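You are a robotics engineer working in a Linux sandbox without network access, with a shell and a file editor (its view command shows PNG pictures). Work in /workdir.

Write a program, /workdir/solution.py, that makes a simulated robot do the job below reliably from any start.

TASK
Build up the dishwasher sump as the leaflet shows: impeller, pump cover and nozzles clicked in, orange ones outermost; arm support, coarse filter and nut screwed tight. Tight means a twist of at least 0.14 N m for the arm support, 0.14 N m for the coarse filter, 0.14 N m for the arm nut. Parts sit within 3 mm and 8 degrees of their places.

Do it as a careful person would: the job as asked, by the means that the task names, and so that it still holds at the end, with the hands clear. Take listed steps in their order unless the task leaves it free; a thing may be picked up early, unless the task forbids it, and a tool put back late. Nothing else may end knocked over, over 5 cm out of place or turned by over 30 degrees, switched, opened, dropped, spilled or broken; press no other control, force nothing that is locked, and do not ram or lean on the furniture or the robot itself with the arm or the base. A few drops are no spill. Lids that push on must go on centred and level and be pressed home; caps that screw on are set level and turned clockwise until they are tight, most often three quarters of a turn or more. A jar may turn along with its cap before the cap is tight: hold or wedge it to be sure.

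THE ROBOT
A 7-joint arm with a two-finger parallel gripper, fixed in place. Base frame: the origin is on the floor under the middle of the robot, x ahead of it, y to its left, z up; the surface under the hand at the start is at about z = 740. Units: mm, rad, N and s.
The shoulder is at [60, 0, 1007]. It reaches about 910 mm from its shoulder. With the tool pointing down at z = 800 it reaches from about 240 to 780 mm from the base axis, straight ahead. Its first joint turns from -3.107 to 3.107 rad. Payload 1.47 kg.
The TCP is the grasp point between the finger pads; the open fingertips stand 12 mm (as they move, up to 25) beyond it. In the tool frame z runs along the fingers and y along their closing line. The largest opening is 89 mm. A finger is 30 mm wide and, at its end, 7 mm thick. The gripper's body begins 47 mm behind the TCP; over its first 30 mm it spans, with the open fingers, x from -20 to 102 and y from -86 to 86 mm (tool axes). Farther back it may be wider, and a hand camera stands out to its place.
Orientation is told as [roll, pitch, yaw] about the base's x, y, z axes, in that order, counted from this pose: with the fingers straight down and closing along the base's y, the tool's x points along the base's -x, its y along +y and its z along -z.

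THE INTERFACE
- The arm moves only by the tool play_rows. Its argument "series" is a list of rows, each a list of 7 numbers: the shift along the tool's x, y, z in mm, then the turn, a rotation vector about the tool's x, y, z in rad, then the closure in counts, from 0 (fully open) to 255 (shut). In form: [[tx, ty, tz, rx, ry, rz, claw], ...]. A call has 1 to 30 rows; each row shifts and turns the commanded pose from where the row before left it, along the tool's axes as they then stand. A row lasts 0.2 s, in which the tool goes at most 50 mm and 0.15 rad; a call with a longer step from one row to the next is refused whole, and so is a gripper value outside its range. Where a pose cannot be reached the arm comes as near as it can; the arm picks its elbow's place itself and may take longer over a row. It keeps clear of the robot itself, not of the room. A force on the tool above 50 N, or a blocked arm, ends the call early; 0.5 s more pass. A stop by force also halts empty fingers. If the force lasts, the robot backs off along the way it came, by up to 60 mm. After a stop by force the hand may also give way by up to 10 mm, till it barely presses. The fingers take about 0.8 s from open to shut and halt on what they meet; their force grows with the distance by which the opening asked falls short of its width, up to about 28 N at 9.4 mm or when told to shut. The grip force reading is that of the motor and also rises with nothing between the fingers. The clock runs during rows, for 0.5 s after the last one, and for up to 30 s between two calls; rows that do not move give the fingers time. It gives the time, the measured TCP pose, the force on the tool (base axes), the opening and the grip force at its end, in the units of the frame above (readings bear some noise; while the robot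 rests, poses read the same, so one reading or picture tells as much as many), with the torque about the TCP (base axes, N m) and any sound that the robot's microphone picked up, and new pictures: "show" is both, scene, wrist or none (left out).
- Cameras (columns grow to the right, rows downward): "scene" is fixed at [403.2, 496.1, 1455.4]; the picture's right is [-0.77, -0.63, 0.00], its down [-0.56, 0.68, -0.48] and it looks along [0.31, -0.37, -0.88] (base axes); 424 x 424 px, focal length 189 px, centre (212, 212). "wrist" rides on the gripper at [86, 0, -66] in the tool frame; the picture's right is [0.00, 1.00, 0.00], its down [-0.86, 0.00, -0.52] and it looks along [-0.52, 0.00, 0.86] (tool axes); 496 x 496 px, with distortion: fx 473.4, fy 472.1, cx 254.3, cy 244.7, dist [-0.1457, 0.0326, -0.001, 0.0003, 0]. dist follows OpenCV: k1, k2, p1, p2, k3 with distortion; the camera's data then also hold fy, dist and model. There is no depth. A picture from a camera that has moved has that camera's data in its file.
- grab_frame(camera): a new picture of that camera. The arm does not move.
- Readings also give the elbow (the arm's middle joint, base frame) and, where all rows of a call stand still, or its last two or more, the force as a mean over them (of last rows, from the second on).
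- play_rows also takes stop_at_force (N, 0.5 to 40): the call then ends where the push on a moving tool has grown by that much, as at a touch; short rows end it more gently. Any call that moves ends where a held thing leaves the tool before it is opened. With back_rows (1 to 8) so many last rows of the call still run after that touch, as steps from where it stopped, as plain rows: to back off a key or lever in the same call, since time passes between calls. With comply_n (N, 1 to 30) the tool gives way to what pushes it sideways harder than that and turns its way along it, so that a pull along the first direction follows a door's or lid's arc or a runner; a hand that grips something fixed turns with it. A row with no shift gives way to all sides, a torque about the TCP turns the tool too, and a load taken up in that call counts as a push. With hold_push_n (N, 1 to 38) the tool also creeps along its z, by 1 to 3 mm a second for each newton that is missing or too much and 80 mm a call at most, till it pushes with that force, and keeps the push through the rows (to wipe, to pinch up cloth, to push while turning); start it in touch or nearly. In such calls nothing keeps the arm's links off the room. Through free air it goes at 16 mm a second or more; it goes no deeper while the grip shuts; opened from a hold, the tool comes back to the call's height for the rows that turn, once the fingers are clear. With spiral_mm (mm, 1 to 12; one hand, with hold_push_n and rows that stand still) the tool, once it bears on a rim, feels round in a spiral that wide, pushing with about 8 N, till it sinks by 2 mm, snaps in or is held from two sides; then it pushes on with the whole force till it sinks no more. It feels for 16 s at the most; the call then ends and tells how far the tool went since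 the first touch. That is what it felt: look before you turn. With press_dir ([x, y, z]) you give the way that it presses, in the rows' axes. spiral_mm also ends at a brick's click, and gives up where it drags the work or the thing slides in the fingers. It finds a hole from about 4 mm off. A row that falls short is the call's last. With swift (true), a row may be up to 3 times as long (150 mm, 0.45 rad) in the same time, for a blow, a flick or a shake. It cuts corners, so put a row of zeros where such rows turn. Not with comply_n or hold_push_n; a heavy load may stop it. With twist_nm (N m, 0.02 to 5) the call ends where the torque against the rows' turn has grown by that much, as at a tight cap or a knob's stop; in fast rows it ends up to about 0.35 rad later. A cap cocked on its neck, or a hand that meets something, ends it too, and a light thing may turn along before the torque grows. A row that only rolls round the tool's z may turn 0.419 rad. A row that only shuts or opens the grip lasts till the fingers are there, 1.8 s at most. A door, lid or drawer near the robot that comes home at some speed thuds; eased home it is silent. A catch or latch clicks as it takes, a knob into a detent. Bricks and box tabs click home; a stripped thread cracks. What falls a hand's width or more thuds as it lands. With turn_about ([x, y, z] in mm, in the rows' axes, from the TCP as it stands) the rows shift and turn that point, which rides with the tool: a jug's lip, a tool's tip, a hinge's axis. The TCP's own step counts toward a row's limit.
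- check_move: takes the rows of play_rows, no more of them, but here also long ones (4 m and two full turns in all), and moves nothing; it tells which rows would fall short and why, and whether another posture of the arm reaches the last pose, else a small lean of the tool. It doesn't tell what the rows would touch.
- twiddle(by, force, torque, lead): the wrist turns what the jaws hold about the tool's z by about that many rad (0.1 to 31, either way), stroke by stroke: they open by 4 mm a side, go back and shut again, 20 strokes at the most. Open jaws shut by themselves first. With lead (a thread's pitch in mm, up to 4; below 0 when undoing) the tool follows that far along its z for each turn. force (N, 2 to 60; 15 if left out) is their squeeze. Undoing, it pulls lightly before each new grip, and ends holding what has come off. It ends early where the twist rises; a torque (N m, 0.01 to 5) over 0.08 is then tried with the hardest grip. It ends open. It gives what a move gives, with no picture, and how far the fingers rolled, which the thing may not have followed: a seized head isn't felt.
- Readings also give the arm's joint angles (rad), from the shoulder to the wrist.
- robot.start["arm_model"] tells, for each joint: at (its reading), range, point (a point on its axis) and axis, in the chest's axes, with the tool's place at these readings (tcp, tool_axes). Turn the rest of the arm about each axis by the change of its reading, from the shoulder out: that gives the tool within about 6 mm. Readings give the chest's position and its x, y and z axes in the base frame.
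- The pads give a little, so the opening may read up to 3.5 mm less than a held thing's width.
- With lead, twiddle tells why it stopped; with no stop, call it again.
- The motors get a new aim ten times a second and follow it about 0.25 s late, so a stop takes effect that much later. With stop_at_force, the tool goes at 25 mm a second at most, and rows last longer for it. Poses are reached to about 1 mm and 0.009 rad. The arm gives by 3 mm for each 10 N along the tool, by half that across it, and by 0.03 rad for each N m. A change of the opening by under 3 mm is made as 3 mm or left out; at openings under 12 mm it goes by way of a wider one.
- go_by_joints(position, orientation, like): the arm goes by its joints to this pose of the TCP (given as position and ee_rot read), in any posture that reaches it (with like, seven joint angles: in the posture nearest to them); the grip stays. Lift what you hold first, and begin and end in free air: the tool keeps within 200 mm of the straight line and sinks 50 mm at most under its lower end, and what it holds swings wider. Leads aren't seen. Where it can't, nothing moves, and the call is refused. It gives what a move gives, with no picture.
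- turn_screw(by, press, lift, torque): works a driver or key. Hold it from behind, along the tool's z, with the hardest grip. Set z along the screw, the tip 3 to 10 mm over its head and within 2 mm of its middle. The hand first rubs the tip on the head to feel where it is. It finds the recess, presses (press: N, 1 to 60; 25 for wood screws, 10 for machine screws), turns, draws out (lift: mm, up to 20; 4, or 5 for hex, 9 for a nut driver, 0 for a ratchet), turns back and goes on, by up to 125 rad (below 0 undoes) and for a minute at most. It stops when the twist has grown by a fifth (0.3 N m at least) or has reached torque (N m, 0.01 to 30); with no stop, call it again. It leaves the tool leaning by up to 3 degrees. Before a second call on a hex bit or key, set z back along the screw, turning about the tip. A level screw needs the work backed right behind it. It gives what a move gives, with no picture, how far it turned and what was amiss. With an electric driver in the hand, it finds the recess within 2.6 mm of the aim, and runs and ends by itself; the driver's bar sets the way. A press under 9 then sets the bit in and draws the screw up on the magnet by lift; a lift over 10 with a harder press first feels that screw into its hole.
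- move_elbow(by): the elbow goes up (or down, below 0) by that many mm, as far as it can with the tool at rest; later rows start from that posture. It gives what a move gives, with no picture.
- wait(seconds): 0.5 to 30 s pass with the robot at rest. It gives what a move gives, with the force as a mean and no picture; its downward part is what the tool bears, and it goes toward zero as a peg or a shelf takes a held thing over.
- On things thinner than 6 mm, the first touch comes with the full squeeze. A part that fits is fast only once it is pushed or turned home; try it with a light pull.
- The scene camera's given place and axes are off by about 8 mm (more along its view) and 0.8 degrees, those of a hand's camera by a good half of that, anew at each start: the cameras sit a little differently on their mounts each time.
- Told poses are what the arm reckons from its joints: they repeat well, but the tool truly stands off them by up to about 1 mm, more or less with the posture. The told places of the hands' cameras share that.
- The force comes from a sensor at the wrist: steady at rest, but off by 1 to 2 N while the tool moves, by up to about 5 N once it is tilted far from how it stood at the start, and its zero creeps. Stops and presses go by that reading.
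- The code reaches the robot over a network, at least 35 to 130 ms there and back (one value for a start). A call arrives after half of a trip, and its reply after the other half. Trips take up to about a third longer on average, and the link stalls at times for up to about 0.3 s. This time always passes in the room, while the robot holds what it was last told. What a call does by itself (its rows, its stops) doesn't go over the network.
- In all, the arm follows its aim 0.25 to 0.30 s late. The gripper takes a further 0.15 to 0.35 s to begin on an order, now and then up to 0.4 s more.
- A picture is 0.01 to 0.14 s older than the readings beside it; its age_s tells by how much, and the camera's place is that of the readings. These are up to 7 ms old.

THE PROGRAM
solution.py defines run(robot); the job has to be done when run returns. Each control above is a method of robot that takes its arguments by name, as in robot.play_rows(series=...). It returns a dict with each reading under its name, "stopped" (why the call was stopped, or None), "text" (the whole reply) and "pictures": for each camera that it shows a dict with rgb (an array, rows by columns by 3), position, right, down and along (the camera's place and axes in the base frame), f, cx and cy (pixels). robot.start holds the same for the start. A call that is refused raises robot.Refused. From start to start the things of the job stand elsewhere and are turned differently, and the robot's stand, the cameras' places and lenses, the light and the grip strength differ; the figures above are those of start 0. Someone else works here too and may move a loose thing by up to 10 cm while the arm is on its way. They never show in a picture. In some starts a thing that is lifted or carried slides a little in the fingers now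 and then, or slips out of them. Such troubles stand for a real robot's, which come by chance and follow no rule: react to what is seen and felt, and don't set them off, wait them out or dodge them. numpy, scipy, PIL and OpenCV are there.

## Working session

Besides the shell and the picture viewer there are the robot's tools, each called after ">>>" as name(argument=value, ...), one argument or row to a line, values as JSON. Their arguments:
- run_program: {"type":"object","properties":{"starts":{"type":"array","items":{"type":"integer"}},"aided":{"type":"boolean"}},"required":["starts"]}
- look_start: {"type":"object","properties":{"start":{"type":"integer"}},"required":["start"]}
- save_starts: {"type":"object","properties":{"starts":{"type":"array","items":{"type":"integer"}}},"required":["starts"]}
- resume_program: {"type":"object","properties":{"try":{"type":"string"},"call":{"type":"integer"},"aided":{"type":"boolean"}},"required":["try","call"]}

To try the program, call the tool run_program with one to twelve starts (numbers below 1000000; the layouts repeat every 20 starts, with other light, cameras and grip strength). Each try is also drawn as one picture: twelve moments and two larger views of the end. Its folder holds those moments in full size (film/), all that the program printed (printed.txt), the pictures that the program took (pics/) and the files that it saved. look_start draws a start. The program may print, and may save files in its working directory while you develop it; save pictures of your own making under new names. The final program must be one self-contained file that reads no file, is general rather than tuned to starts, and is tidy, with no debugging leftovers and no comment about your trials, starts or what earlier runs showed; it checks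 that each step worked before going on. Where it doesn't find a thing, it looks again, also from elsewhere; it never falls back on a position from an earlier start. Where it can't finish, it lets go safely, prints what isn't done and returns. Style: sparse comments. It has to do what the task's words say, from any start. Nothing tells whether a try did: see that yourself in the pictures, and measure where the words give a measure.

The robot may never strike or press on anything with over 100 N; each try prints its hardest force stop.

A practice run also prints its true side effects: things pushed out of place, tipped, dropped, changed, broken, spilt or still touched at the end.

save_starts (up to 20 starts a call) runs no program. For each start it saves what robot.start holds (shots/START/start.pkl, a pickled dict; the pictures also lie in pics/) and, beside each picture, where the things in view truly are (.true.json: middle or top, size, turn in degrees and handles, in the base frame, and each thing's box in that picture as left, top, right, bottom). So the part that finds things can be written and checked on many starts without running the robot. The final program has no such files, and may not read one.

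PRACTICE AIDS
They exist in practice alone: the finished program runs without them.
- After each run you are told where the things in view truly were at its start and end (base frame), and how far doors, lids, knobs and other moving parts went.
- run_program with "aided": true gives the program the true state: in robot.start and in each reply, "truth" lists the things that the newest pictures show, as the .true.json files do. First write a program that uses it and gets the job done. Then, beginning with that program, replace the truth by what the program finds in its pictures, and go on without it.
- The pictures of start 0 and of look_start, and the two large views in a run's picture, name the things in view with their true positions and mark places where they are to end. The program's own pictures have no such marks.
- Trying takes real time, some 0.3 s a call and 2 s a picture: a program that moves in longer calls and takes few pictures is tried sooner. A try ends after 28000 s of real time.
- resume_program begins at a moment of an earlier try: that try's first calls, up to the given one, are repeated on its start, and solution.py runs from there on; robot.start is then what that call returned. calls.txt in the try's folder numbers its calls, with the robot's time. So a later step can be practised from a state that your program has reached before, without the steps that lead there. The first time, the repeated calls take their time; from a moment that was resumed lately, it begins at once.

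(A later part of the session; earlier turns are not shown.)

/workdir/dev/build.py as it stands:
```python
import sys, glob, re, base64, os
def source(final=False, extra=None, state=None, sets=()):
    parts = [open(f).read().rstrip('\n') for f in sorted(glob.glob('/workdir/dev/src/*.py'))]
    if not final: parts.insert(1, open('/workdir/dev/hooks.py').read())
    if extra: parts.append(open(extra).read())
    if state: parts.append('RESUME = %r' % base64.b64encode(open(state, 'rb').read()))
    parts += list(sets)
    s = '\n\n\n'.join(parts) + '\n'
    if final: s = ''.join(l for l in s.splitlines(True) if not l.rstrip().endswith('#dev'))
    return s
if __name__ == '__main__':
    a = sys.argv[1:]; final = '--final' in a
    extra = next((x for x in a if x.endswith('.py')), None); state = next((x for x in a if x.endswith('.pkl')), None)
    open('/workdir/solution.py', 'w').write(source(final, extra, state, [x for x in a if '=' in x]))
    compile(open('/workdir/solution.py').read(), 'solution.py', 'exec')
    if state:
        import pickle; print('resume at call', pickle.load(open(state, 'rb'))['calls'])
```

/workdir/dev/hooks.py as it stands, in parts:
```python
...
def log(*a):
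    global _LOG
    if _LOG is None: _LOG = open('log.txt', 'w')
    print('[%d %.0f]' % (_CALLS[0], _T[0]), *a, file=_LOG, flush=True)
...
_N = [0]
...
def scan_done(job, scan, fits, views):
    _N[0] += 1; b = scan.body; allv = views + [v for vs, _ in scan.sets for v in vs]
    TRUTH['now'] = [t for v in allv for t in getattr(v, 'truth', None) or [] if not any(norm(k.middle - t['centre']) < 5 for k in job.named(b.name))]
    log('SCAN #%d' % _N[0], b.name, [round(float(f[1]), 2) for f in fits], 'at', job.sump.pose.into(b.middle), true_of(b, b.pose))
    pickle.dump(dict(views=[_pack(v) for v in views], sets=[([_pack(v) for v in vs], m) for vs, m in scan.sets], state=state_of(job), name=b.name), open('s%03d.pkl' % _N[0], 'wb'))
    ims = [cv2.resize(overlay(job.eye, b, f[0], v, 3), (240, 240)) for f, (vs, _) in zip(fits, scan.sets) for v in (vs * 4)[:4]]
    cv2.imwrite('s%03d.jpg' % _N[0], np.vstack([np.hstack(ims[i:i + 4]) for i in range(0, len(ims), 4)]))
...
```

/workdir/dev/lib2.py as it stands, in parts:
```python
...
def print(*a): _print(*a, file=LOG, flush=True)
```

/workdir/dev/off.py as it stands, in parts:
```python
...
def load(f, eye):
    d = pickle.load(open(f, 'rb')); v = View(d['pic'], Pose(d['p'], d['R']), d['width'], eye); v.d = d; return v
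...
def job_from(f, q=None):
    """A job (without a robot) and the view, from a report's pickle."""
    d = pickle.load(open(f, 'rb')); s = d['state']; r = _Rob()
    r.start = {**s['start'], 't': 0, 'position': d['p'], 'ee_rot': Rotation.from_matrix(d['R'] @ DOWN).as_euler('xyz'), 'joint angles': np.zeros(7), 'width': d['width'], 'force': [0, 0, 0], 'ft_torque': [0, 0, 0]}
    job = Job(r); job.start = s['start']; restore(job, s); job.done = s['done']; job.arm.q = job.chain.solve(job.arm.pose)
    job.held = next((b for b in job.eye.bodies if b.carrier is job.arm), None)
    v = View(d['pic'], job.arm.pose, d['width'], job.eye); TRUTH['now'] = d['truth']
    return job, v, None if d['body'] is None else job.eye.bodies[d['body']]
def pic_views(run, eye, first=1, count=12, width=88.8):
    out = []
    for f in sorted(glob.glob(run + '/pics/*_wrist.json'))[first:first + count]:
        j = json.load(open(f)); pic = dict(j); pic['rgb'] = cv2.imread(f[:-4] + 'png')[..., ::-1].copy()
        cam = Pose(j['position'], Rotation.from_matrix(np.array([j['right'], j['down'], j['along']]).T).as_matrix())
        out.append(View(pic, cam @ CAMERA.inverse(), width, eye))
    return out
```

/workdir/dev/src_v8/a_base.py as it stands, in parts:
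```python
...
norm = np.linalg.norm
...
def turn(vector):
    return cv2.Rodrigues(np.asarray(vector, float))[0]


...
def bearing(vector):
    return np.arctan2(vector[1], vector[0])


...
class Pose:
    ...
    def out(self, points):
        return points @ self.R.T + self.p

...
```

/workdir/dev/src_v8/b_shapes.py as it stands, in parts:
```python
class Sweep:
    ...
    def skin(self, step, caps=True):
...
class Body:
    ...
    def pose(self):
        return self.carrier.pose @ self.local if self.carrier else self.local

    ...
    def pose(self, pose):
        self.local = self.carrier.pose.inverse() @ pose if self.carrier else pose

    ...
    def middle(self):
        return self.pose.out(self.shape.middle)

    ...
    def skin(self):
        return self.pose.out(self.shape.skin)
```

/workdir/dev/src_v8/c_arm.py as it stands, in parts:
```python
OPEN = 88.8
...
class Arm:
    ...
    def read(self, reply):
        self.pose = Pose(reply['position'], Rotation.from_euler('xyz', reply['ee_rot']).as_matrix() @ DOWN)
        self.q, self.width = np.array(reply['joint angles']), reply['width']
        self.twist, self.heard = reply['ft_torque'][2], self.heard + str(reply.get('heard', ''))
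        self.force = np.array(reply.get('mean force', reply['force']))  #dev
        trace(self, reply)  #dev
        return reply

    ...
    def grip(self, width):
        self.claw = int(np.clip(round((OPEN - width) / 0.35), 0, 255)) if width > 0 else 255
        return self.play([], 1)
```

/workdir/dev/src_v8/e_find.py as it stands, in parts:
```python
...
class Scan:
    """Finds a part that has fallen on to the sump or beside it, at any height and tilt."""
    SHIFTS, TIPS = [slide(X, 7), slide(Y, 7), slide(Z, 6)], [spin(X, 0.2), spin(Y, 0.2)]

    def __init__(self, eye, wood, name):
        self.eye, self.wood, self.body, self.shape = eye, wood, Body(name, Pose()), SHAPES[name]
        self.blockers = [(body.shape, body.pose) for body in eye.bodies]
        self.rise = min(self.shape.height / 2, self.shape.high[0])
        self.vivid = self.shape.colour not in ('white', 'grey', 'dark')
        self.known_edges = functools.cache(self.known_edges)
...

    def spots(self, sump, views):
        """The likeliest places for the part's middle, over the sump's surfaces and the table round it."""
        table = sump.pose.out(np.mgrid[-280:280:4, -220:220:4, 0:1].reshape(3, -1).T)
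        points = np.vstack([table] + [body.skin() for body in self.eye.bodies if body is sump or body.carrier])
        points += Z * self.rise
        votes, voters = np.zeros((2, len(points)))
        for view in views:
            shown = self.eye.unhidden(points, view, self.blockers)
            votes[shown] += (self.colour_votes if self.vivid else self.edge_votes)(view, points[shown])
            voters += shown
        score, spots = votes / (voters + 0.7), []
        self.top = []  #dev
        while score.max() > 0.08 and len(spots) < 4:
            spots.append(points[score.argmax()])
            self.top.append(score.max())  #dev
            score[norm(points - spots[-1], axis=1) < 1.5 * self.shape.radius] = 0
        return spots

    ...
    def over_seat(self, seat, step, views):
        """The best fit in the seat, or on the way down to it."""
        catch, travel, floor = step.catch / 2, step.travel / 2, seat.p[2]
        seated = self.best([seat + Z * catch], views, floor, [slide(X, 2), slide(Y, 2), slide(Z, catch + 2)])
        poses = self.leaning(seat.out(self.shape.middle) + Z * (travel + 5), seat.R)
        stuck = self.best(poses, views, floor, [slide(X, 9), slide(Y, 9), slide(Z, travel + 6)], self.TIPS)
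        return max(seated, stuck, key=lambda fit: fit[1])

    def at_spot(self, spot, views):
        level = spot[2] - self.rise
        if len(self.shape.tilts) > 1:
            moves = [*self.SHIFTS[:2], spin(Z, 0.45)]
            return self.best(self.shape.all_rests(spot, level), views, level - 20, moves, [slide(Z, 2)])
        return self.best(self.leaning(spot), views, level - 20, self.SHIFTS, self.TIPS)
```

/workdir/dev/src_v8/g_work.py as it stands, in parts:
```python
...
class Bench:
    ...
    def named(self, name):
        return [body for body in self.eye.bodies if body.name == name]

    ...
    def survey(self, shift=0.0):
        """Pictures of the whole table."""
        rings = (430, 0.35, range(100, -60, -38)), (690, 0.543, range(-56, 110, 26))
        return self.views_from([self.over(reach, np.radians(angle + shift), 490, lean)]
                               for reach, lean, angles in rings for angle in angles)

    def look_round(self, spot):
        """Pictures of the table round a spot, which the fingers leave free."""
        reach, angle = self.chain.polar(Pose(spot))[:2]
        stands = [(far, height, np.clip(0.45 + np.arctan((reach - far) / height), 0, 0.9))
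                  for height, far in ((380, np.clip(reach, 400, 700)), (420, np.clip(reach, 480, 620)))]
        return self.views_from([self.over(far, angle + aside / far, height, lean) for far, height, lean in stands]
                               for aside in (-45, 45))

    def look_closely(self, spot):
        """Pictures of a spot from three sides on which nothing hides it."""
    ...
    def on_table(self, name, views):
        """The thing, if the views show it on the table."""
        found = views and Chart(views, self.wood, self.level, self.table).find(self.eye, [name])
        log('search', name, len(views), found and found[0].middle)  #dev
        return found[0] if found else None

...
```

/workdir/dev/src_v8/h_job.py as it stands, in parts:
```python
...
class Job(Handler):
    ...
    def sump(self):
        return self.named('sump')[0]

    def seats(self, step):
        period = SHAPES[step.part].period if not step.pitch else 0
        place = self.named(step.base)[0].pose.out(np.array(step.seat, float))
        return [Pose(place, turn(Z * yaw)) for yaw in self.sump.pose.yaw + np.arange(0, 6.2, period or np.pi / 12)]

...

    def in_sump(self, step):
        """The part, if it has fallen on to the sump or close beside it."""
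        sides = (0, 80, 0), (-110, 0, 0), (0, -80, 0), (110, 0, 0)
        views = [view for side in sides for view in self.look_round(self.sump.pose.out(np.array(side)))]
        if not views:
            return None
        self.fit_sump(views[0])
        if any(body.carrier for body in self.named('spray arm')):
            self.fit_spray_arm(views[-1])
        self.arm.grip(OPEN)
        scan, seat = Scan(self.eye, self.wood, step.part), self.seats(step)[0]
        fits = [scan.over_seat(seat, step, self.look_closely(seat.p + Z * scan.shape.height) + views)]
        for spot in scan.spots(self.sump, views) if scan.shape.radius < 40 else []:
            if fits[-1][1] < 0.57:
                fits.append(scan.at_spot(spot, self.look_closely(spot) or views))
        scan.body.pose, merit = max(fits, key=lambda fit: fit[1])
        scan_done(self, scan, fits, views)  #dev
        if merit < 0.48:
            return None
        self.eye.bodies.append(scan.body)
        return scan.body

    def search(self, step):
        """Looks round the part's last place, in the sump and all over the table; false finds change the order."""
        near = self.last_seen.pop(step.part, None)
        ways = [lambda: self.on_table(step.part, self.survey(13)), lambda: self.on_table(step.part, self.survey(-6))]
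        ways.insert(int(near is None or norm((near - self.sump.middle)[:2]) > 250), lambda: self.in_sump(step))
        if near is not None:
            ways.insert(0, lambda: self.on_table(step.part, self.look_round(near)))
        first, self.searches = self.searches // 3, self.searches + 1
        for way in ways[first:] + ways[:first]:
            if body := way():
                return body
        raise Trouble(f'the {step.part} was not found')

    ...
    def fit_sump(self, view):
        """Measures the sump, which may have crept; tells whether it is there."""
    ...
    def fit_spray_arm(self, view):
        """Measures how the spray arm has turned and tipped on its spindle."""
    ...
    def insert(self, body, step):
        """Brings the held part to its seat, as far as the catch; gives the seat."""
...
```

```bash
cd /workdir/dev && python3 - <<'E'
import re
p='src/e_find.py'; s=open(p).read()
s=s.replace('''    """Finds a part that has fallen on to the sump or beside it, at any height and tilt."""''','''    """Finds a part that has fallen on to other things or between them, at any height and tilt."""''')
old=s[s.index("    def spots(self, sump, views):"):s.index("        points += Z * self.rise")]
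new='''    def spots(self, place, views):
        """The likeliest spots for the part's middle, over the table round a place and over the things there."""
        table = place.out(np.mgrid[-280:280:4, -220:220:4, 0:1].reshape(3, -1).T)
        near = [body for body in self.eye.bodies if body.name != 'leaflet' and norm(body.middle - place.p) < 350]
        points = np.vstack([table] + [body.skin() for body in near])
'''
s=s.replace(old,new)
open(p,'w').write(s)
p='src/h_job.py'; s=open(p).read()
old=s[s.index("    def in_sump(self, step):"):s.index("        first, self.searches =")]
new='''    def pick_out(self, scan, place, views, fits):
        """The scan's part, if one of the fits shows it, or a close look at a likely spot round the place."""
        for spot in scan.spots(place, views) if scan.shape.radius < 40 else []:
            if not fits or fits[-1][1] < 0.57:
                fits.append(scan.at_spot(spot, self.look_closely(spot) or views))
        scan.body.pose, merit = max(fits, key=lambda fit: fit[1], default=(place, 0))
        scan_done(self, scan, fits, views)  #dev
        if merit < 0.48:
            return None
        self.eye.bodies.append(scan.body)
        return scan.body

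    def in_sump(self, step):
        """The part, if it has fallen on to the sump or close beside it."""
        sides = (0, 80, 0), (-110, 0, 0), (0, -80, 0), (110, 0, 0)
        views = [view for side in sides for view in self.look_round(self.sump.pose.out(np.array(side)))]
        if not views:
            return None
        self.fit_sump(views[0])
        if any(body.carrier for body in self.named('spray arm')):
            self.fit_spray_arm(views[-1])
        self.arm.grip(OPEN)
        scan, seat = Scan(self.eye, self.wood, step.part), self.seats(step)[0]
        fit = scan.over_seat(seat, step, self.look_closely(seat.p + Z * scan.shape.height) + views)
        return self.pick_out(scan, self.sump.pose, views, [fit])

    def on_things(self, step, spot):
        """The part, if it has fallen on to another thing near the spot."""
        self.arm.grip(OPEN)
        place = Pose([*spot[:2], self.level], turn(Z * (bearing(spot - self.chain.base) + np.pi / 2)))
        views = [view for aside in (-100, 100) for view in self.look_round(place.out(X * aside))]
        return self.pick_out(Scan(self.eye, self.wood, step.part), place, views, []) if views else None

    def search(self, step):
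        """Looks round the part's last place, in the sump and all over the table; false finds change the order."""
        near = self.last_seen.pop(step.part, None)
        ways = [lambda: self.on_table(step.part, self.survey(13)), lambda: self.on_table(step.part, self.survey(-6))]
        ways.insert(int(near is None or norm((near - self.sump.middle)[:2]) > 250), lambda: self.in_sump(step))
        if near is not None:
            ways.insert(2, lambda: self.on_things(step, near))
            ways.insert(0, lambda: self.on_table(step.part, self.look_round(near)))
'''
s=s.replace(old,new)
open(p,'w').write(s)
s=open('hooks.py').read()
s=s.replace("    _N[0] += 1; b = scan.body; allv","    if not fits: return log('SCAN nothing')\n    _N[0] += 1; b = scan.body; allv")
open('hooks.py','w').write(s)
E
sed -n 1,213p src/d_vision.py; cat src/a_base.py | sed -n 1,105p
```

```text
def slide(direction, spread):
    return np.r_[direction * spread, 0, 0, 0]


def spin(axis, spread):
    return np.r_[0, 0, 0, axis * spread]


def through_box(start, rays, low, high):
    """Where rays enter and leave a box."""
    rays = np.where(np.abs(rays) < 1e-9, 1e-9, rays)
    a, b = (low - start) / rays, (high - start) / rays
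    return np.minimum(a, b).max(-1), np.maximum(a, b).min(-1)


class View:
    """A wrist picture, with the hand as it stood."""

    def __init__(self, picture, tool, width, eye):
        self.rgb, self.tool, self.width, self.eye = picture['rgb'], tool, width, eye
        self.picture, self.truth = picture, TRUTH.get('now')  #dev
        axes = np.array([picture['right'], picture['down'], picture['along']]).T
        self.told = Pose(picture['position'], Rotation.from_matrix(axes).as_matrix())
        self.focal = np.array([picture['f'], picture.get('fy', picture['f'])])
        self.centre = np.array([picture['cx'], picture['cy']])
        self.dist = np.array(picture.get('dist', np.zeros(5)), float)
        self.size = np.array(self.rgb.shape[1::-1])
        self.fields = {}

    def tones(self):
        root = np.sqrt(cv2.GaussianBlur(self.rgb.astype(np.float32), (0, 0), 0.6) + 4)
        light = root.mean(2)
        return np.dstack([light, root[..., 0] - root[..., 2], 1.5 * (root[..., 1] - light)])

    @property
    def camera(self):
        return self.told @ self.eye.mount

    def project(self, points, camera=None):
        local = (camera or self.camera).into(points)
        depth = np.maximum(local[..., 2], 1.0)
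        x, y = local[..., 0] / depth, local[..., 1] / depth
        k1, k2, p1, p2, k3 = self.dist
        r2 = np.minimum(x * x + y * y, 1.0)
        gain = 1 + r2 * (k1 + r2 * (k2 + r2 * k3)) + 2 * p1 * y + 2 * p2 * x
        return np.stack([x * gain + p2 * r2, y * gain + p1 * r2], -1) * self.focal + self.centre

    def rays(self, pixels):
        ideal = cv2.undistortPoints(((pixels - self.centre) / self.focal).reshape(-1, 1, 2), np.eye(3), self.dist)
        return np.c_[ideal[:, 0], np.ones(len(ideal))] @ self.camera.R.T

    def ground(self, pixels, level):
        rays, eye = self.rays(pixels), self.camera.p
        return eye + rays * ((level - eye[2]) / np.minimum(rays[:, 2:], -0.05))

    def shows(self, points, margin=4):
        """Which points are in the picture and not behind a finger."""
        pixels = self.project(points)
        shown = np.all((pixels > margin) & (pixels < self.size - 1 - margin), axis=1)
        start, end = self.tool.into(points), self.tool.into(self.camera.p)
        mirror = np.where(start[:, 1:2] < 0, [1, -1, 1], 1)
        for low, high in hand_boxes(self.width)[:4]:
            enter, leave = through_box(start * mirror, (end - start) * mirror, low - 0.7, high + 0.7)
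            shown &= (enter > leave) | (leave < 0)
        return shown

    def field(self, blur):
        """Edge directions as doubled angles, and edge strength, blurred."""
        if blur not in self.fields:
            dx, dy = (cv2.Sobel(self.tones, cv2.CV_32F, i, 1 - i, scale=1 / 8) for i in (1, 0))
            along, across = (dx * dx - dy * dy).sum(2), 2 * (dx * dy).sum(2)
            strength = np.hypot(along, across)
            field = np.dstack([along, across, strength]) / (strength + 0.04)[..., None]
            self.fields[blur] = cv2.GaussianBlur(field, (0, 0), blur)
        return self.fields[blur]

    def agreement(self, pixels, normals, blur):
        """How much edge runs across the normals at these pixels, and how much there is in all."""
        field = cv2.remap(self.field(blur), pixels.astype(np.float32), None, cv2.INTER_LINEAR)
        nx, ny = normals.T
        return field[..., 0] * (nx * nx - ny * ny) + field[..., 1] * 2 * nx * ny, field[..., 2]

    def nearest_edges(self, pixels, normals, spread):
        """The offset along each normal to the likeliest edge, and its strength."""
        reach = np.ceil(2 * spread) + 1.5
        t = np.arange(-reach, reach + 0.01, 0.5)
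        grid = pixels[:, None] + normals[:, None] * t[:, None]
        side = normals[:, None, ::-1] * [1, -1]
        profile = sum(cv2.remap(self.tones, (grid + k * side).astype(np.float32), None, cv2.INTER_LINEAR,
                                borderMode=cv2.BORDER_REPLICATE) for k in (-1, 0, 1)) / 3
        slope = norm(profile[:, 2:] - profile[:, :-2], axis=2)
        before, peak, after, t = slope[:, :-2], slope[:, 1:-1], slope[:, 2:], t[2:-2]
        offset = t + 0.25 * (before - after) / np.minimum(before - 2 * peak + after, -1e-6)
        merit = ((peak >= before) & (peak > after)) * np.sqrt(peak) * np.exp(-0.5 * (t / spread) ** 2)
        best = np.arange(len(pixels)), merit.argmax(1)
        found = merit[best] > 0
        return offset[best] * found, peak[best] * found


class Eye:
    """Measures bodies by their edges."""
    MARCH = np.linspace(0, 1, 44) ** 1.5

    def __init__(self):
        self.mount, self.calibrated = Pose(), False
        self.bodies = []

    def unhidden(self, points, view, blockers):
        shown = view.shows(points)
        eye = view.camera.p
        for shape, pose in blockers:
            index = np.flatnonzero(shown)
            start = pose.into(points[index])
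            rays = pose.into(eye) - start
            rays /= norm(rays, axis=1)[:, None]
            enter, leave = through_box(start, rays, shape.low, shape.high)
            enter = np.maximum(enter, 0.8)
            met = enter < leave
            if met.any():
                t = enter[met, None] + (leave - enter)[met, None] * self.MARCH
                shown[index[met]] = ~shape.solid(start[met, None] + rays[met, None] * t[..., None]).any(1)
        return shown

    def outline(self, body, pose, view, most=700):
        """The edges that the view should show of the body and of what is fast on it, in the body's frame."""
        eye = pose.into(view.camera.p)
        edges = body.shape.edges(eye)
        for other in self.bodies:
            if other.carrier is body and other.fast:
                more = other.shape.edges(other.local.into(eye))
                edges = np.r_[edges, np.c_[other.local.out(more[:, :3]), more[:, 3:] @ other.local.R.T]]
        edges = edges[view.shows(pose.out(edges[:, :3]))]
        edges = edges[np.random.default_rng(0).permutation(len(edges))[:2 * most]]
        blockers = [(body.shape, pose)] + [(other.shape, pose @ other.local if other.carrier is body else other.pose)
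                                           for other in self.bodies if other is not body]
        return edges[self.unhidden(pose.out(edges[:, :3]), view, blockers)][:most]

    @staticmethod
    def image(edges, pose, view):
        points = pose.out(edges[:, :3])
        pixels = view.project(points)
        way = view.project(points + 0.3 * edges[:, 3:] @ pose.R.T) - pixels
        return points, pixels, way[:, ::-1] * [1, -1] / (norm(way, axis=1)[:, None] + 1e-9)

    @staticmethod
    def moved(body, pose, move):
        return pose.turned(turn(move[3:]), pose.out(body.shape.middle)) + move[:3]

    def search(self, body, pose, view, moves, keep=3):
        """The best poses on a grid that spans the moves, both ways; coarse grids are searched again more finely."""
        edges = self.outline(body, pose, view, 160)
        if len(edges) < 12:
            return [pose]
        pixels = view.project(pose.out(edges[:, :3]))
        spans = np.array([10 * norm(view.project(self.moved(body, pose, 0.1 * move).out(edges[:, :3])) - pixels,
                                    axis=1).mean() for move in moves])
        blur = next((b for b in (1, 1.5, 2, 3, 4) if np.prod(2 * spans // (1.6 * b) + 1) < 2000 * keep), 6)
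        ticks = [np.linspace(-1, 1, 2 * int(span / (1.6 * blur) + 0.5) + 1) * (span > 0.8 * blur) for span in spans]
        grid = np.array(list(itertools.product(*ticks))) @ moves
        scores = np.zeros(len(grid))
        turns, group = np.unique(grid[:, 3:], axis=0, return_inverse=True)
        for i, vector in enumerate(turns):
            members = np.flatnonzero(group.ravel() == i)
            points, _, normals = self.image(edges, self.moved(body, pose, np.r_[0, 0, 0, vector]), view)
            for chunk in np.array_split(members, len(members) // 300 + 1):
                scores[chunk] = view.agreement(view.project(points + grid[chunk, None, :3]), normals, blur)[0].sum(1)
        scores = scores.reshape([len(t) for t in ticks])
        peaks = np.flatnonzero(scores == maximum_filter(scores, 3))
        peaks = peaks[np.argsort(-scores.ravel()[peaks])][:keep]
        poses = [self.moved(body, pose, grid[i]) for i in peaks if i == peaks[0] or scores.flat[i] > 0.7 * scores.max()]
        if blur > 1.5 and keep > 1:
            finer = moves * np.minimum(2.6 * blur / spans, 1)[:, None]
            poses = [self.search(body, near, view, finer, 1)[0] for near in poses]
        return poses

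    def refine(self, body, pose, views, moves, spread, calibrate=False):
        """Fits the pose along the moves, and the camera's mount if asked; gives the pose and the share of edges met."""
        count, unknown = len(moves), len(moves) + 6 * calibrate
        nudges = np.diag([5, 5, 5, 0.01, 0.01, 0.01])
        total, outlines, met = np.zeros(unknown), None, []
        for i, sigma in enumerate(np.r_[np.geomspace(spread, 1, 3 + int(spread)), 1, 0.8]):
            if outlines is None or i % 3 == 2:
                outlines = [self.outline(body, pose, view) for view in views]
            H, g, met = 4 * np.eye(unknown), -4 * total, []
            for view, edges in zip(views, outlines):
                if len(edges) < 12:
                    continue
                points, pixels, normals = self.image(edges, pose, view)
                offset, strength = view.nearest_edges(pixels, normals, sigma)
                shifted = [view.project(self.moved(body, pose, 0.01 * move).out(edges[:, :3])) for move in moves]
                shifted += [view.project(points, view.camera @ Pose(0.01 * n[:3], turn(0.01 * n[3:])))
                            for n in nudges[:6 * calibrate]]
                J = 100 * ((np.array(shifted) - pixels) * normals).sum(2)
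                weight = np.minimum(strength / 0.3, 1) ** 2 / (1 + (2 * offset / sigma) ** 2)
                H += J * weight @ J.T
                g += J @ (weight * offset)
                along, everything = view.agreement(pixels[None], normals, 2)
                met.append(ramp(strength, 0.09, 0.24) * np.exp(-0.5 * (offset / 0.8) ** 2)
                           * ramp(along[0] / (everything[0] + 0.01), 0.0, 0.4))
            step = np.linalg.solve(H, g)
            total += step
            pose = self.moved(body, pose, step[:count] @ moves)
            if calibrate:
                nudge = step[count:] @ nudges
                self.mount = self.mount @ Pose(nudge[:3], turn(nudge[3:]))
        return pose, np.concatenate(met).mean() if met else 0.0

    def fit(self, body, views, moves, pose=None, fine=()):
        """The pose within the moves that suits the views best, and the share of edges met there."""
        starts = self.search(body, pose or body.pose, views[0], np.array(moves))
        fits = [self.refine(body, start, views, np.array([*moves, *fine]), 2.5) for start in starts]
        return max(fits, key=lambda fit: fit[1])
"""Builds up the dishwasher sump in the order of its leaflet.

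Parts are found by colour and measured by fitting their edges in wrist pictures.
Lengths are in mm, angles in rad.
"""
import contextlib
import functools
import itertools
from typing import NamedTuple

import cv2
import numpy as np
from scipy.ndimage import distance_transform_edt, maximum_filter
from scipy.spatial import cKDTree
from scipy.spatial.transform import Rotation

TABLE = 740.0
X, Y, Z = np.eye(3)
DOWN = np.diag([-1.0, 1.0, -1.0])
norm = np.linalg.norm


class Trouble(Exception):
    """A step did not work out."""


class Refusal(Trouble):
    """The robot refused a call."""


def turn(vector):
    return cv2.Rodrigues(np.asarray(vector, float))[0]


def rotvec(R):
    return cv2.Rodrigues(np.ascontiguousarray(R))[0].ravel()


def wrap(angle, period=2 * np.pi):
    return (angle + period / 2) % period - period / 2


def ramp(value, start, end):
    return np.clip((value - start) / (end - start), 0, 1)


def flat(angle):
    return np.array([np.cos(angle), np.sin(angle), 0.0])


def bearing(vector):
    return np.arctan2(vector[1], vector[0])


def between(a, b):
    return np.arctan2(norm(np.cross(a, b)), a @ b)


def swing(a, b):
    """The least rotation that takes direction a to direction b."""
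    axis = np.cross(a, b)
    return turn(axis / norm(axis) * between(a, b)) if norm(axis) > 1e-9 else np.eye(3)


def hand(heading, lean=0.0):
    """Tool axes with the camera on the side of heading and the fingers leaning that way."""
    return turn(Z * (heading - np.pi)) @ turn(Y * lean) @ DOWN


class Pose:
    def __init__(self, p=(0, 0, 0), R=np.eye(3)):
        self.p, self.R = np.array(p, float), R

    def __matmul__(self, other):
        return Pose(self.out(other.p), self.R @ other.R)

    def __add__(self, shift):
        return Pose(self.p + shift, self.R)

    def inverse(self):
        return Pose(-self.p @ self.R, self.R.T)

    def out(self, points):
        return points @ self.R.T + self.p

    def into(self, points):
        return (points - self.p) @ self.R

    def turned(self, R, pivot):
        return Pose(R @ (self.p - pivot) + pivot, R @ self.R)

    def back(self, distance):
        return self + -distance * self.R[:, 2]

    @property
    def axis(self):
        return self.R[:, 2]

    @property
    def yaw(self):
        return bearing(self.R[:, 0])


def gap(points, others):
    return cKDTree(others).query(points)[0].min()
```

```bash
cd /workdir/dev && python3 - <<'E'
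p='src/e_find.py'; s=open(p).read()
old=s[s.index("    def spots(self, place, views):"):s.index("        votes, voters = np.zeros((2, len(points)))")]
new='''    def spots(self, place, things, views):
        """The likeliest spots for the part's middle, over some things and over the table round a place."""
        table = place.out(np.mgrid[-280:280:4, -220:220:4, 0:1].reshape(3, -1).T)
        points = np.vstack([table] + [body.skin() for body in things]) + Z * self.rise
'''
s=s.replace(old,new)
open(p,'w').write(s)
p='src/h_job.py'; s=open(p).read()
old=s[s.index("    def pick_out(self"):s.index("    def search(self, step):")]
new='''    def pick_out(self, scan, spots, views, fits):
        """The scan's part, if one of the fits shows it, or a close look at one of the spots."""
        for spot in spots if scan.shape.radius < 40 else []:
            if not fits or fits[-1][1] < 0.57:
                fits.append(scan.at_spot(spot, self.look_closely(spot) or views))
        scan.body.pose, merit = max(fits, key=lambda fit: fit[1], default=(Pose(), 0))
        scan_done(self, scan, fits, views)  #dev
        if merit < 0.48:
            return None
        self.eye.bodies.append(scan.body)
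        return scan.body

    def in_sump(self, step):
        """The part, if it has fallen on to the sump or close beside it."""
        sides = (0, 80, 0), (-110, 0, 0), (0, -80, 0), (110, 0, 0)
        views = [view for side in sides for view in self.look_round(self.sump.pose.out(np.array(side)))]
        if not views:
            return None
        self.fit_sump(views[0])
        if any(body.carrier for body in self.named('spray arm')):
            self.fit_spray_arm(views[-1])
        self.arm.grip(OPEN)
        scan, seat = Scan(self.eye, self.wood, step.part), self.seats(step)[0]
        fit = scan.over_seat(seat, step, self.look_closely(seat.p + Z * scan.shape.height) + views)
        built = [body for body in self.eye.bodies if body is self.sump or body.carrier]
        return self.pick_out(scan, scan.spots(self.sump.pose, built, views), views, [fit])

    def on_things(self, step, spot):
        """The part, if it has fallen on to a loose thing near the spot or leans against one."""
        self.arm.grip(OPEN)
        place = Pose([*spot[:2], self.level], turn(Z * (bearing(spot - self.chain.base) + np.pi / 2)))
        views = [view for aside in (-100, 100) for view in self.look_round(place.out(X * aside))]
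        loose = [body for body in self.eye.bodies if body.name not in ('sump', 'leaflet') and not body.carrier]
        scan = Scan(self.eye, self.wood, step.part)
        return self.pick_out(scan, scan.spots(place, loose, views), views, [])

'''
s=s.replace(old,new)
open(p,'w').write(s)
E
cat > t60.py <<'E'
from off import *
run='/workdir/runs/039_start475'
d=pickle.load(open(run+'/s069.pkl','rb')); s=d['state']
job,v,_=job_from(run+'/o068.pkl')
fs=sorted(glob.glob(run+'/pics/*_wrist.json'))
views=pic_views(run,job.eye,54,2,50.4)
print([ (b.name,b.middle.round()) for b in job.eye.bodies if not b.carrier])
spot=np.array([555.56,373.07,840.93])
place = Pose([*spot[:2], job.level], turn(Z * (bearing(spot - job.chain.base) + np.pi / 2)))
loose = [body for body in job.eye.bodies if body.name not in ('sump', 'leaflet') and not body.carrier]
scan=Scan(job.eye,job.wood,'bearing ring')
t=time.time(); spots=scan.spots(place,loose,views); print(spots,scan.top,time.time()-t)
close=pic_views(run,job.eye,53,1,0)+pic_views(run,job.eye,80,1,88.8)
for sp in spots[:2]:
    pose,m=scan.at_spot(sp,close+views); print(pose.out(scan.shape.middle),pose.axis,m,scan.notes)
print(scan.spots(place,loose,[]))
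E
python3 t60.py
```

```text
[('sump', array([664., 144., 777.])), ('spray arm', array([485., 151., 751.])), ('leaflet', array([919., 302., 871.])), ('blue nozzle', array([417., 157., 750.])), ('nozzle holder', array([498., 416., 746.])), ('arm nut', array([545., 581., 749.])), ('blue nozzle', array([528., 630., 750.])), ('blue nozzle', array([431., 238., 750.])), ('orange nozzle', array([549., 524., 750.])), ('orange nozzle', array([485., 530., 750.])), ('blue nozzle', array([540., 335., 750.])), ('thrust washer', array([450., 585., 744.]))]
[array([508.65, 440.05, 755.62]), array([544.11, 569.61, 761.52]), array([625.29, 280.37, 745.62]), array([371.63, 324.8 , 745.62])] [np.float64(0.3912615633940218), np.float64(0.1565034181392091), np.float64(0.1551825598933334), np.float64(0.13854324595964515)] 0.353135347366333
[506.11 441.75 755.3 ] [-0. -0.  1.] 0.7007329363204137 (np.float64(0.7007329363204137), np.float64(1.0), np.float32(0.77904516), np.float32(0.0))
[543.95 580.05 741.91] [ 0.41 -0.17  0.9 ] 0.0 (np.float64(0.5326114310309403), np.float64(0.688715953307393), np.float32(0.011710159), np.float32(0.0))
[]
```

```bash
cd /workdir/dev && python3 - <<'E'
import pickle
s=pickle.load(open('/workdir/runs/039_start475/state08.pkl','rb'))
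idx=[i for i,b in enumerate(s['bodies']) if b[0]=='bearing ring'][0]
s['bodies']=[(n,p,R,(c if c is None or c<idx else c-1)) for i,(n,p,R,c) in enumerate(s['bodies']) if i!=idx]
s['aim']=None; s['calls']=229; print(s['claw'], s['n'])
pickle.dump(s,open('/workdir/tmp/st475.pkl','wb'))
E
sed -n 1,148p src/c_arm.py | grep -n "claw" ; cat > x475.py <<'E'
_resume = resume
def resume(job):
    _resume(job); job.last_seen['bearing ring'] = np.array([555.56, 373.07, 840.93]); job.arm.claw = 111
E
python3 build.py x475.py /workdir/tmp/st475.pkl PROBE=False STOP_AT=10
```

```text
199 66
93:        self.aim, self.claw = self.pose, 0
112:        rows = [[*map(float, step), self.claw] for step in [*steps, *np.zeros((rest, 6))]]
147:        self.claw = int(np.clip(round((OPEN - width) / 0.35), 0, 255)) if width > 0 else 255
resume at call 229
```

>>> resume_program(
  try="039_start475",
  call=229,
  aided=true,
)

```text
start 475: the program crashed; ended at 742 s after 69 calls; force stops 0; side effects: none; picture: runs/040_start475/film.png
truly, at the start (base frame, mm): dishwasher sump middle [665.0, 144.0, 776.0], turned -104.0 degrees; diverter disc middle [637.0, -63.0, 748.0], turned -92.0 degrees; filter screen middle [689.0, 487.0, 748.0], turned -84.0 degrees; fine filter middle [711.0, -298.0, 783.0], turned 142.0 degrees; bearing ring middle [425.0, 524.0, 745.0], turned -99.0 degrees; spray arm middle [485.0, 150.0, 750.0], turned -90.0 degrees; thrust washer middle [449.0, 584.0, 744.0], turned -15.0 degrees; pump impeller middle [461.0, -183.0, 749.0], turned -54.0 degrees; pump cover middle [467.0, -88.0, 752.0], turned 175.0 degrees; arm support middle [790.0, -118.0, 765.0], turned -53.0 degrees; coarse filter middle [600.0, -176.0, 774.0], turned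 -17.0 degrees; orange nozzle middle [485.0, 529.0, 749.0], turned -55.0 degrees; blue nozzle middle [431.0, 237.0, 749.0], turned -17.0 degrees; blue nozzle middle [417.0, 156.0, 749.0], turned 134.0 degrees; blue nozzle middle [540.0, 334.0, 749.0], turned -91.0 degrees; orange nozzle middle [548.0, 523.0, 749.0], turned -60.0 degrees
truly, at the end (base frame, mm): dishwasher sump middle [665.0, 144.0, 776.0], turned -104.0 degrees; filter screen middle [665.0, 144.0, 814.0], turned -104.0 degrees; spray arm middle [649.0, 81.0, 866.0], turned -104.0 degrees; arm support middle [649.0, 81.0, 839.0], turned 113.0 degrees; sump leaflet middle [937.0, 300.0, 873.0], turned -97.0 degrees; nozzle holder middle [498.0, 415.0, 745.0], turned -90.0 degrees
Traceback (most recent call last):
  File "solution.py", line 2153, in run
    job.work()
    ~~~~~~~~^^
  File "solution.py", line 2129, in work
    checkpoint(self)  #dev
    ~~~~~~~~~~^^^^^^
  File "solution.py", line 170, in checkpoint
    if job.done >= STOP_AT: raise KeyError('stop')
                            ^^^^^^^^^^^^^^^^^^^^^^
KeyError: 'stop'
```

```bash
cd /workdir/dev && grep -v "   \. \|\] way \|landed" /workdir/runs/040_start475/log.txt | cut -c1-220; cat /workdir/runs/040_start475/printed.txt | head -5
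```

```text
[229 535] === STEP 8 bearing ring after call 229 cpu 1
[231 538] search bearing ring 2 []
[239 560] unwind [ 2.25 -0.76 -1.53  1.48 -1.03  1.19  0.53]
[245 575] search bearing ring 12 []
[253 594] base #67 sump share 0.78 moved [0.11 0.35 0.  ] tool [ 0.14 -0.34  0.07] rot [ 0.08  0.   -0.16] ERR [-0.49  0.84  1.12] tilt 0.0/0.0 yaw -103.9/-104.0
[264 658] SCAN #68 bearing ring [0.0, 0.0, 0.0, 0.11, 0.2] at [-38.2   11.74  89.81] ERR [ 179.09 -261.9    75.43] tilt 27.4/0.0 yaw -2.3/-121.0
[272 687] SCAN #69 bearing ring [0.79] at [-250.13 -225.25   14.57] ERR [0.09 0.84 0.2 ] tilt 0.7/0.0 yaw -0.0/-121.0
[272 687] route bearing ring [506.09 441.84 755.2 ] Hold(width=36, low=2, high=10, across=None, along=0.0) 0.0 3.918513540128007 None False
[274 696] measure #70 bearing ring share 0.68 moved [-0.09 -0.    0.  ] tool [-0.09 -0.02 -0.  ] rot [0. 0. 0.] ERR [-0.    0.84  0.2 ] tilt 0.7/0.0 yaw -0.0/-121.0
[279 706] still #71 bearing ring share 0.57 moved [-0.11  0.89  0.01] tool [ 0.14 -0.88  0.  ] rot [0. 0. 0.] ERR [-0.46  0.78  0.91] tilt 0.2/1.0 yaw 0.8/-120.0
[279 706] sunk #72 bearing ring share 0.62 moved [-0.18  0.89 -0.03] tool [ 0.07 -0.91  0.03] rot [0.   0.61 0.  ] ERR [-0.54  0.79  0.88] tilt 0.6/1.0 yaw 0.8/-120.0
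[279 706] slid #73 bearing ring share 0.63 moved [-0.54  0.81 -0.38] tool [-0.3  -0.92  0.39] rot [0.   0.37 0.  ] ERR [-0.9   0.7   0.52] tilt 0.3/1.0 yaw 0.8/-120.0
[279 706] load [np.float64(0.56), np.float64(0.61), np.float64(0.6)]
[279 706] base #74 sump share 0.78 moved [0.35 0.06 0.  ] tool [ 0.36  0.04 -0.  ] rot [0.   0.   0.09] ERR [-0.14  0.9   1.12] tilt 0.0/0.0 yaw -104.0/-104.0
[281 712] contact [-0.01 -0.05 -0.04]
[282 713] in [-0.01 -0.05 -0.04]
[285 716] seated #75 bearing ring share 0.72 moved [-0.43 -0.33 -0.71] tool [-0.5   0.21  0.71] rot [0. 0. 0.] ERR [-0.31  0.5  -0.09] tilt 0.0/0.0 yaw 1.0/-120.0
[285 716] === STEP 9 spray arm after call 285 cpu 36
[285 716] route spray arm [485.3  150.98 750.62] Hold(width=48, low=2, high=16, across=1.5707963267948966, along=0.0) 0.0 1.1218703068498725 None False
[287 723] measure #76 spray arm share 0.73 moved [-0.77 -0.08  0.  ] tool [-0.08 -0.77 -0.  ] rot [-0.    0.   -0.06] ERR [-0.46  0.9   0.62] tilt 0.0/0.0 yaw 90.0/-90.0
[292 732] still #77 spray arm share 0.43 moved [-0.97 -0.95  0.  ] tool [-1.15 -0.71 -0.  ] rot [ 0.   -0.    0.06] ERR [-1.02  0.52  0.33] tilt 0.1/0.0 yaw 76.0/-104.0
[292 732] sunk #78 spray arm share 0.28 moved [-0.09  0.02  1.95] tool [-0.01 -0.09 -1.95] rot [-0.    0.52  0.04] ERR [-0.14  1.49  2.27] tilt 0.5/0.0 yaw 76.0/-104.0
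[292 732] slid #79 spray arm share 0.33 moved [-0.96 -2.28 -1.84] tool [-2.44 -0.39  1.85] rot [ 0.   -1.17  0.35] ERR [-1.01 -0.81 -1.52] tilt 1.2/0.0 yaw 75.7/-104.0
[292 732] load [np.float64(0.35), np.float64(0.24), np.float64(0.11)]
[292 732] base #80 sump share 0.83 moved [-0.53 -0.41  0.  ] tool [-0.52 -0.42  0.  ] rot [-0.    0.   -0.15] ERR [-0.67  0.49  1.12] tilt 0.0/0.0 yaw -103.9/-104.0
[294 737] contact [ 0.01 -0.18 -0.2 ]
[295 738] in [ 0.01 -0.18 -0.2 ]
[298 742] seated #81 spray arm share 0.69 moved [ 0.35  0.43 -0.17] tool [0.5  0.24 0.17] rot [ 0.   -0.    0.15] ERR [0.1  0.82 0.45] tilt 0.0/0.0 yaw 76.0/-104.0
[298 742] === STEP 10 blue nozzle after call 298 cpu 38
Traceback (most recent call last):
```

```bash
cd /workdir/dev && cp -r src src_v9 && python3 build.py --final && cp ../solution.py final_v9.py && awk 'length>120' ../solution.py; grep -n "#dev\|TIP_TEST\|log(\|pickle\|open(\|truth\|TRUTH" ../solution.py; wc -l ../solution.py; python3 -m pyflakes ../solution.py 2>&1 | head; grep -n "#" ../solution.py | head; python3 - <<'E'
import ast,builtins
src=open('/workdir/solution.py').read(); t=ast.parse(src)
defined=set(dir(builtins))
for n in ast.walk(t):
    if isinstance(n,(ast.FunctionDef,ast.ClassDef)): defined.add(n.name)
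    if isinstance(n,ast.Name) and isinstance(n.ctx,ast.Store): defined.add(n.id)
    if isinstance(n,ast.arg): defined.add(n.arg)
    if isinstance(n,(ast.Import,ast.ImportFrom)):
        for a in n.names: defined.add(a.asname or a.name)
    if isinstance(n,ast.ExceptHandler) and n.name: defined.add(n.name)
print({n.id for n in ast.walk(t) if isinstance(n,ast.Name) and n.id not in defined})
E
```

```text
664:    red, green, blue = np.log(cv2.GaussianBlur(view.rgb.astype(np.float32), (0, 0), 1.0) + 6).transpose(2, 0, 1)
2008 ../solution.py
python3.13: No module named pyflakes
set()
```

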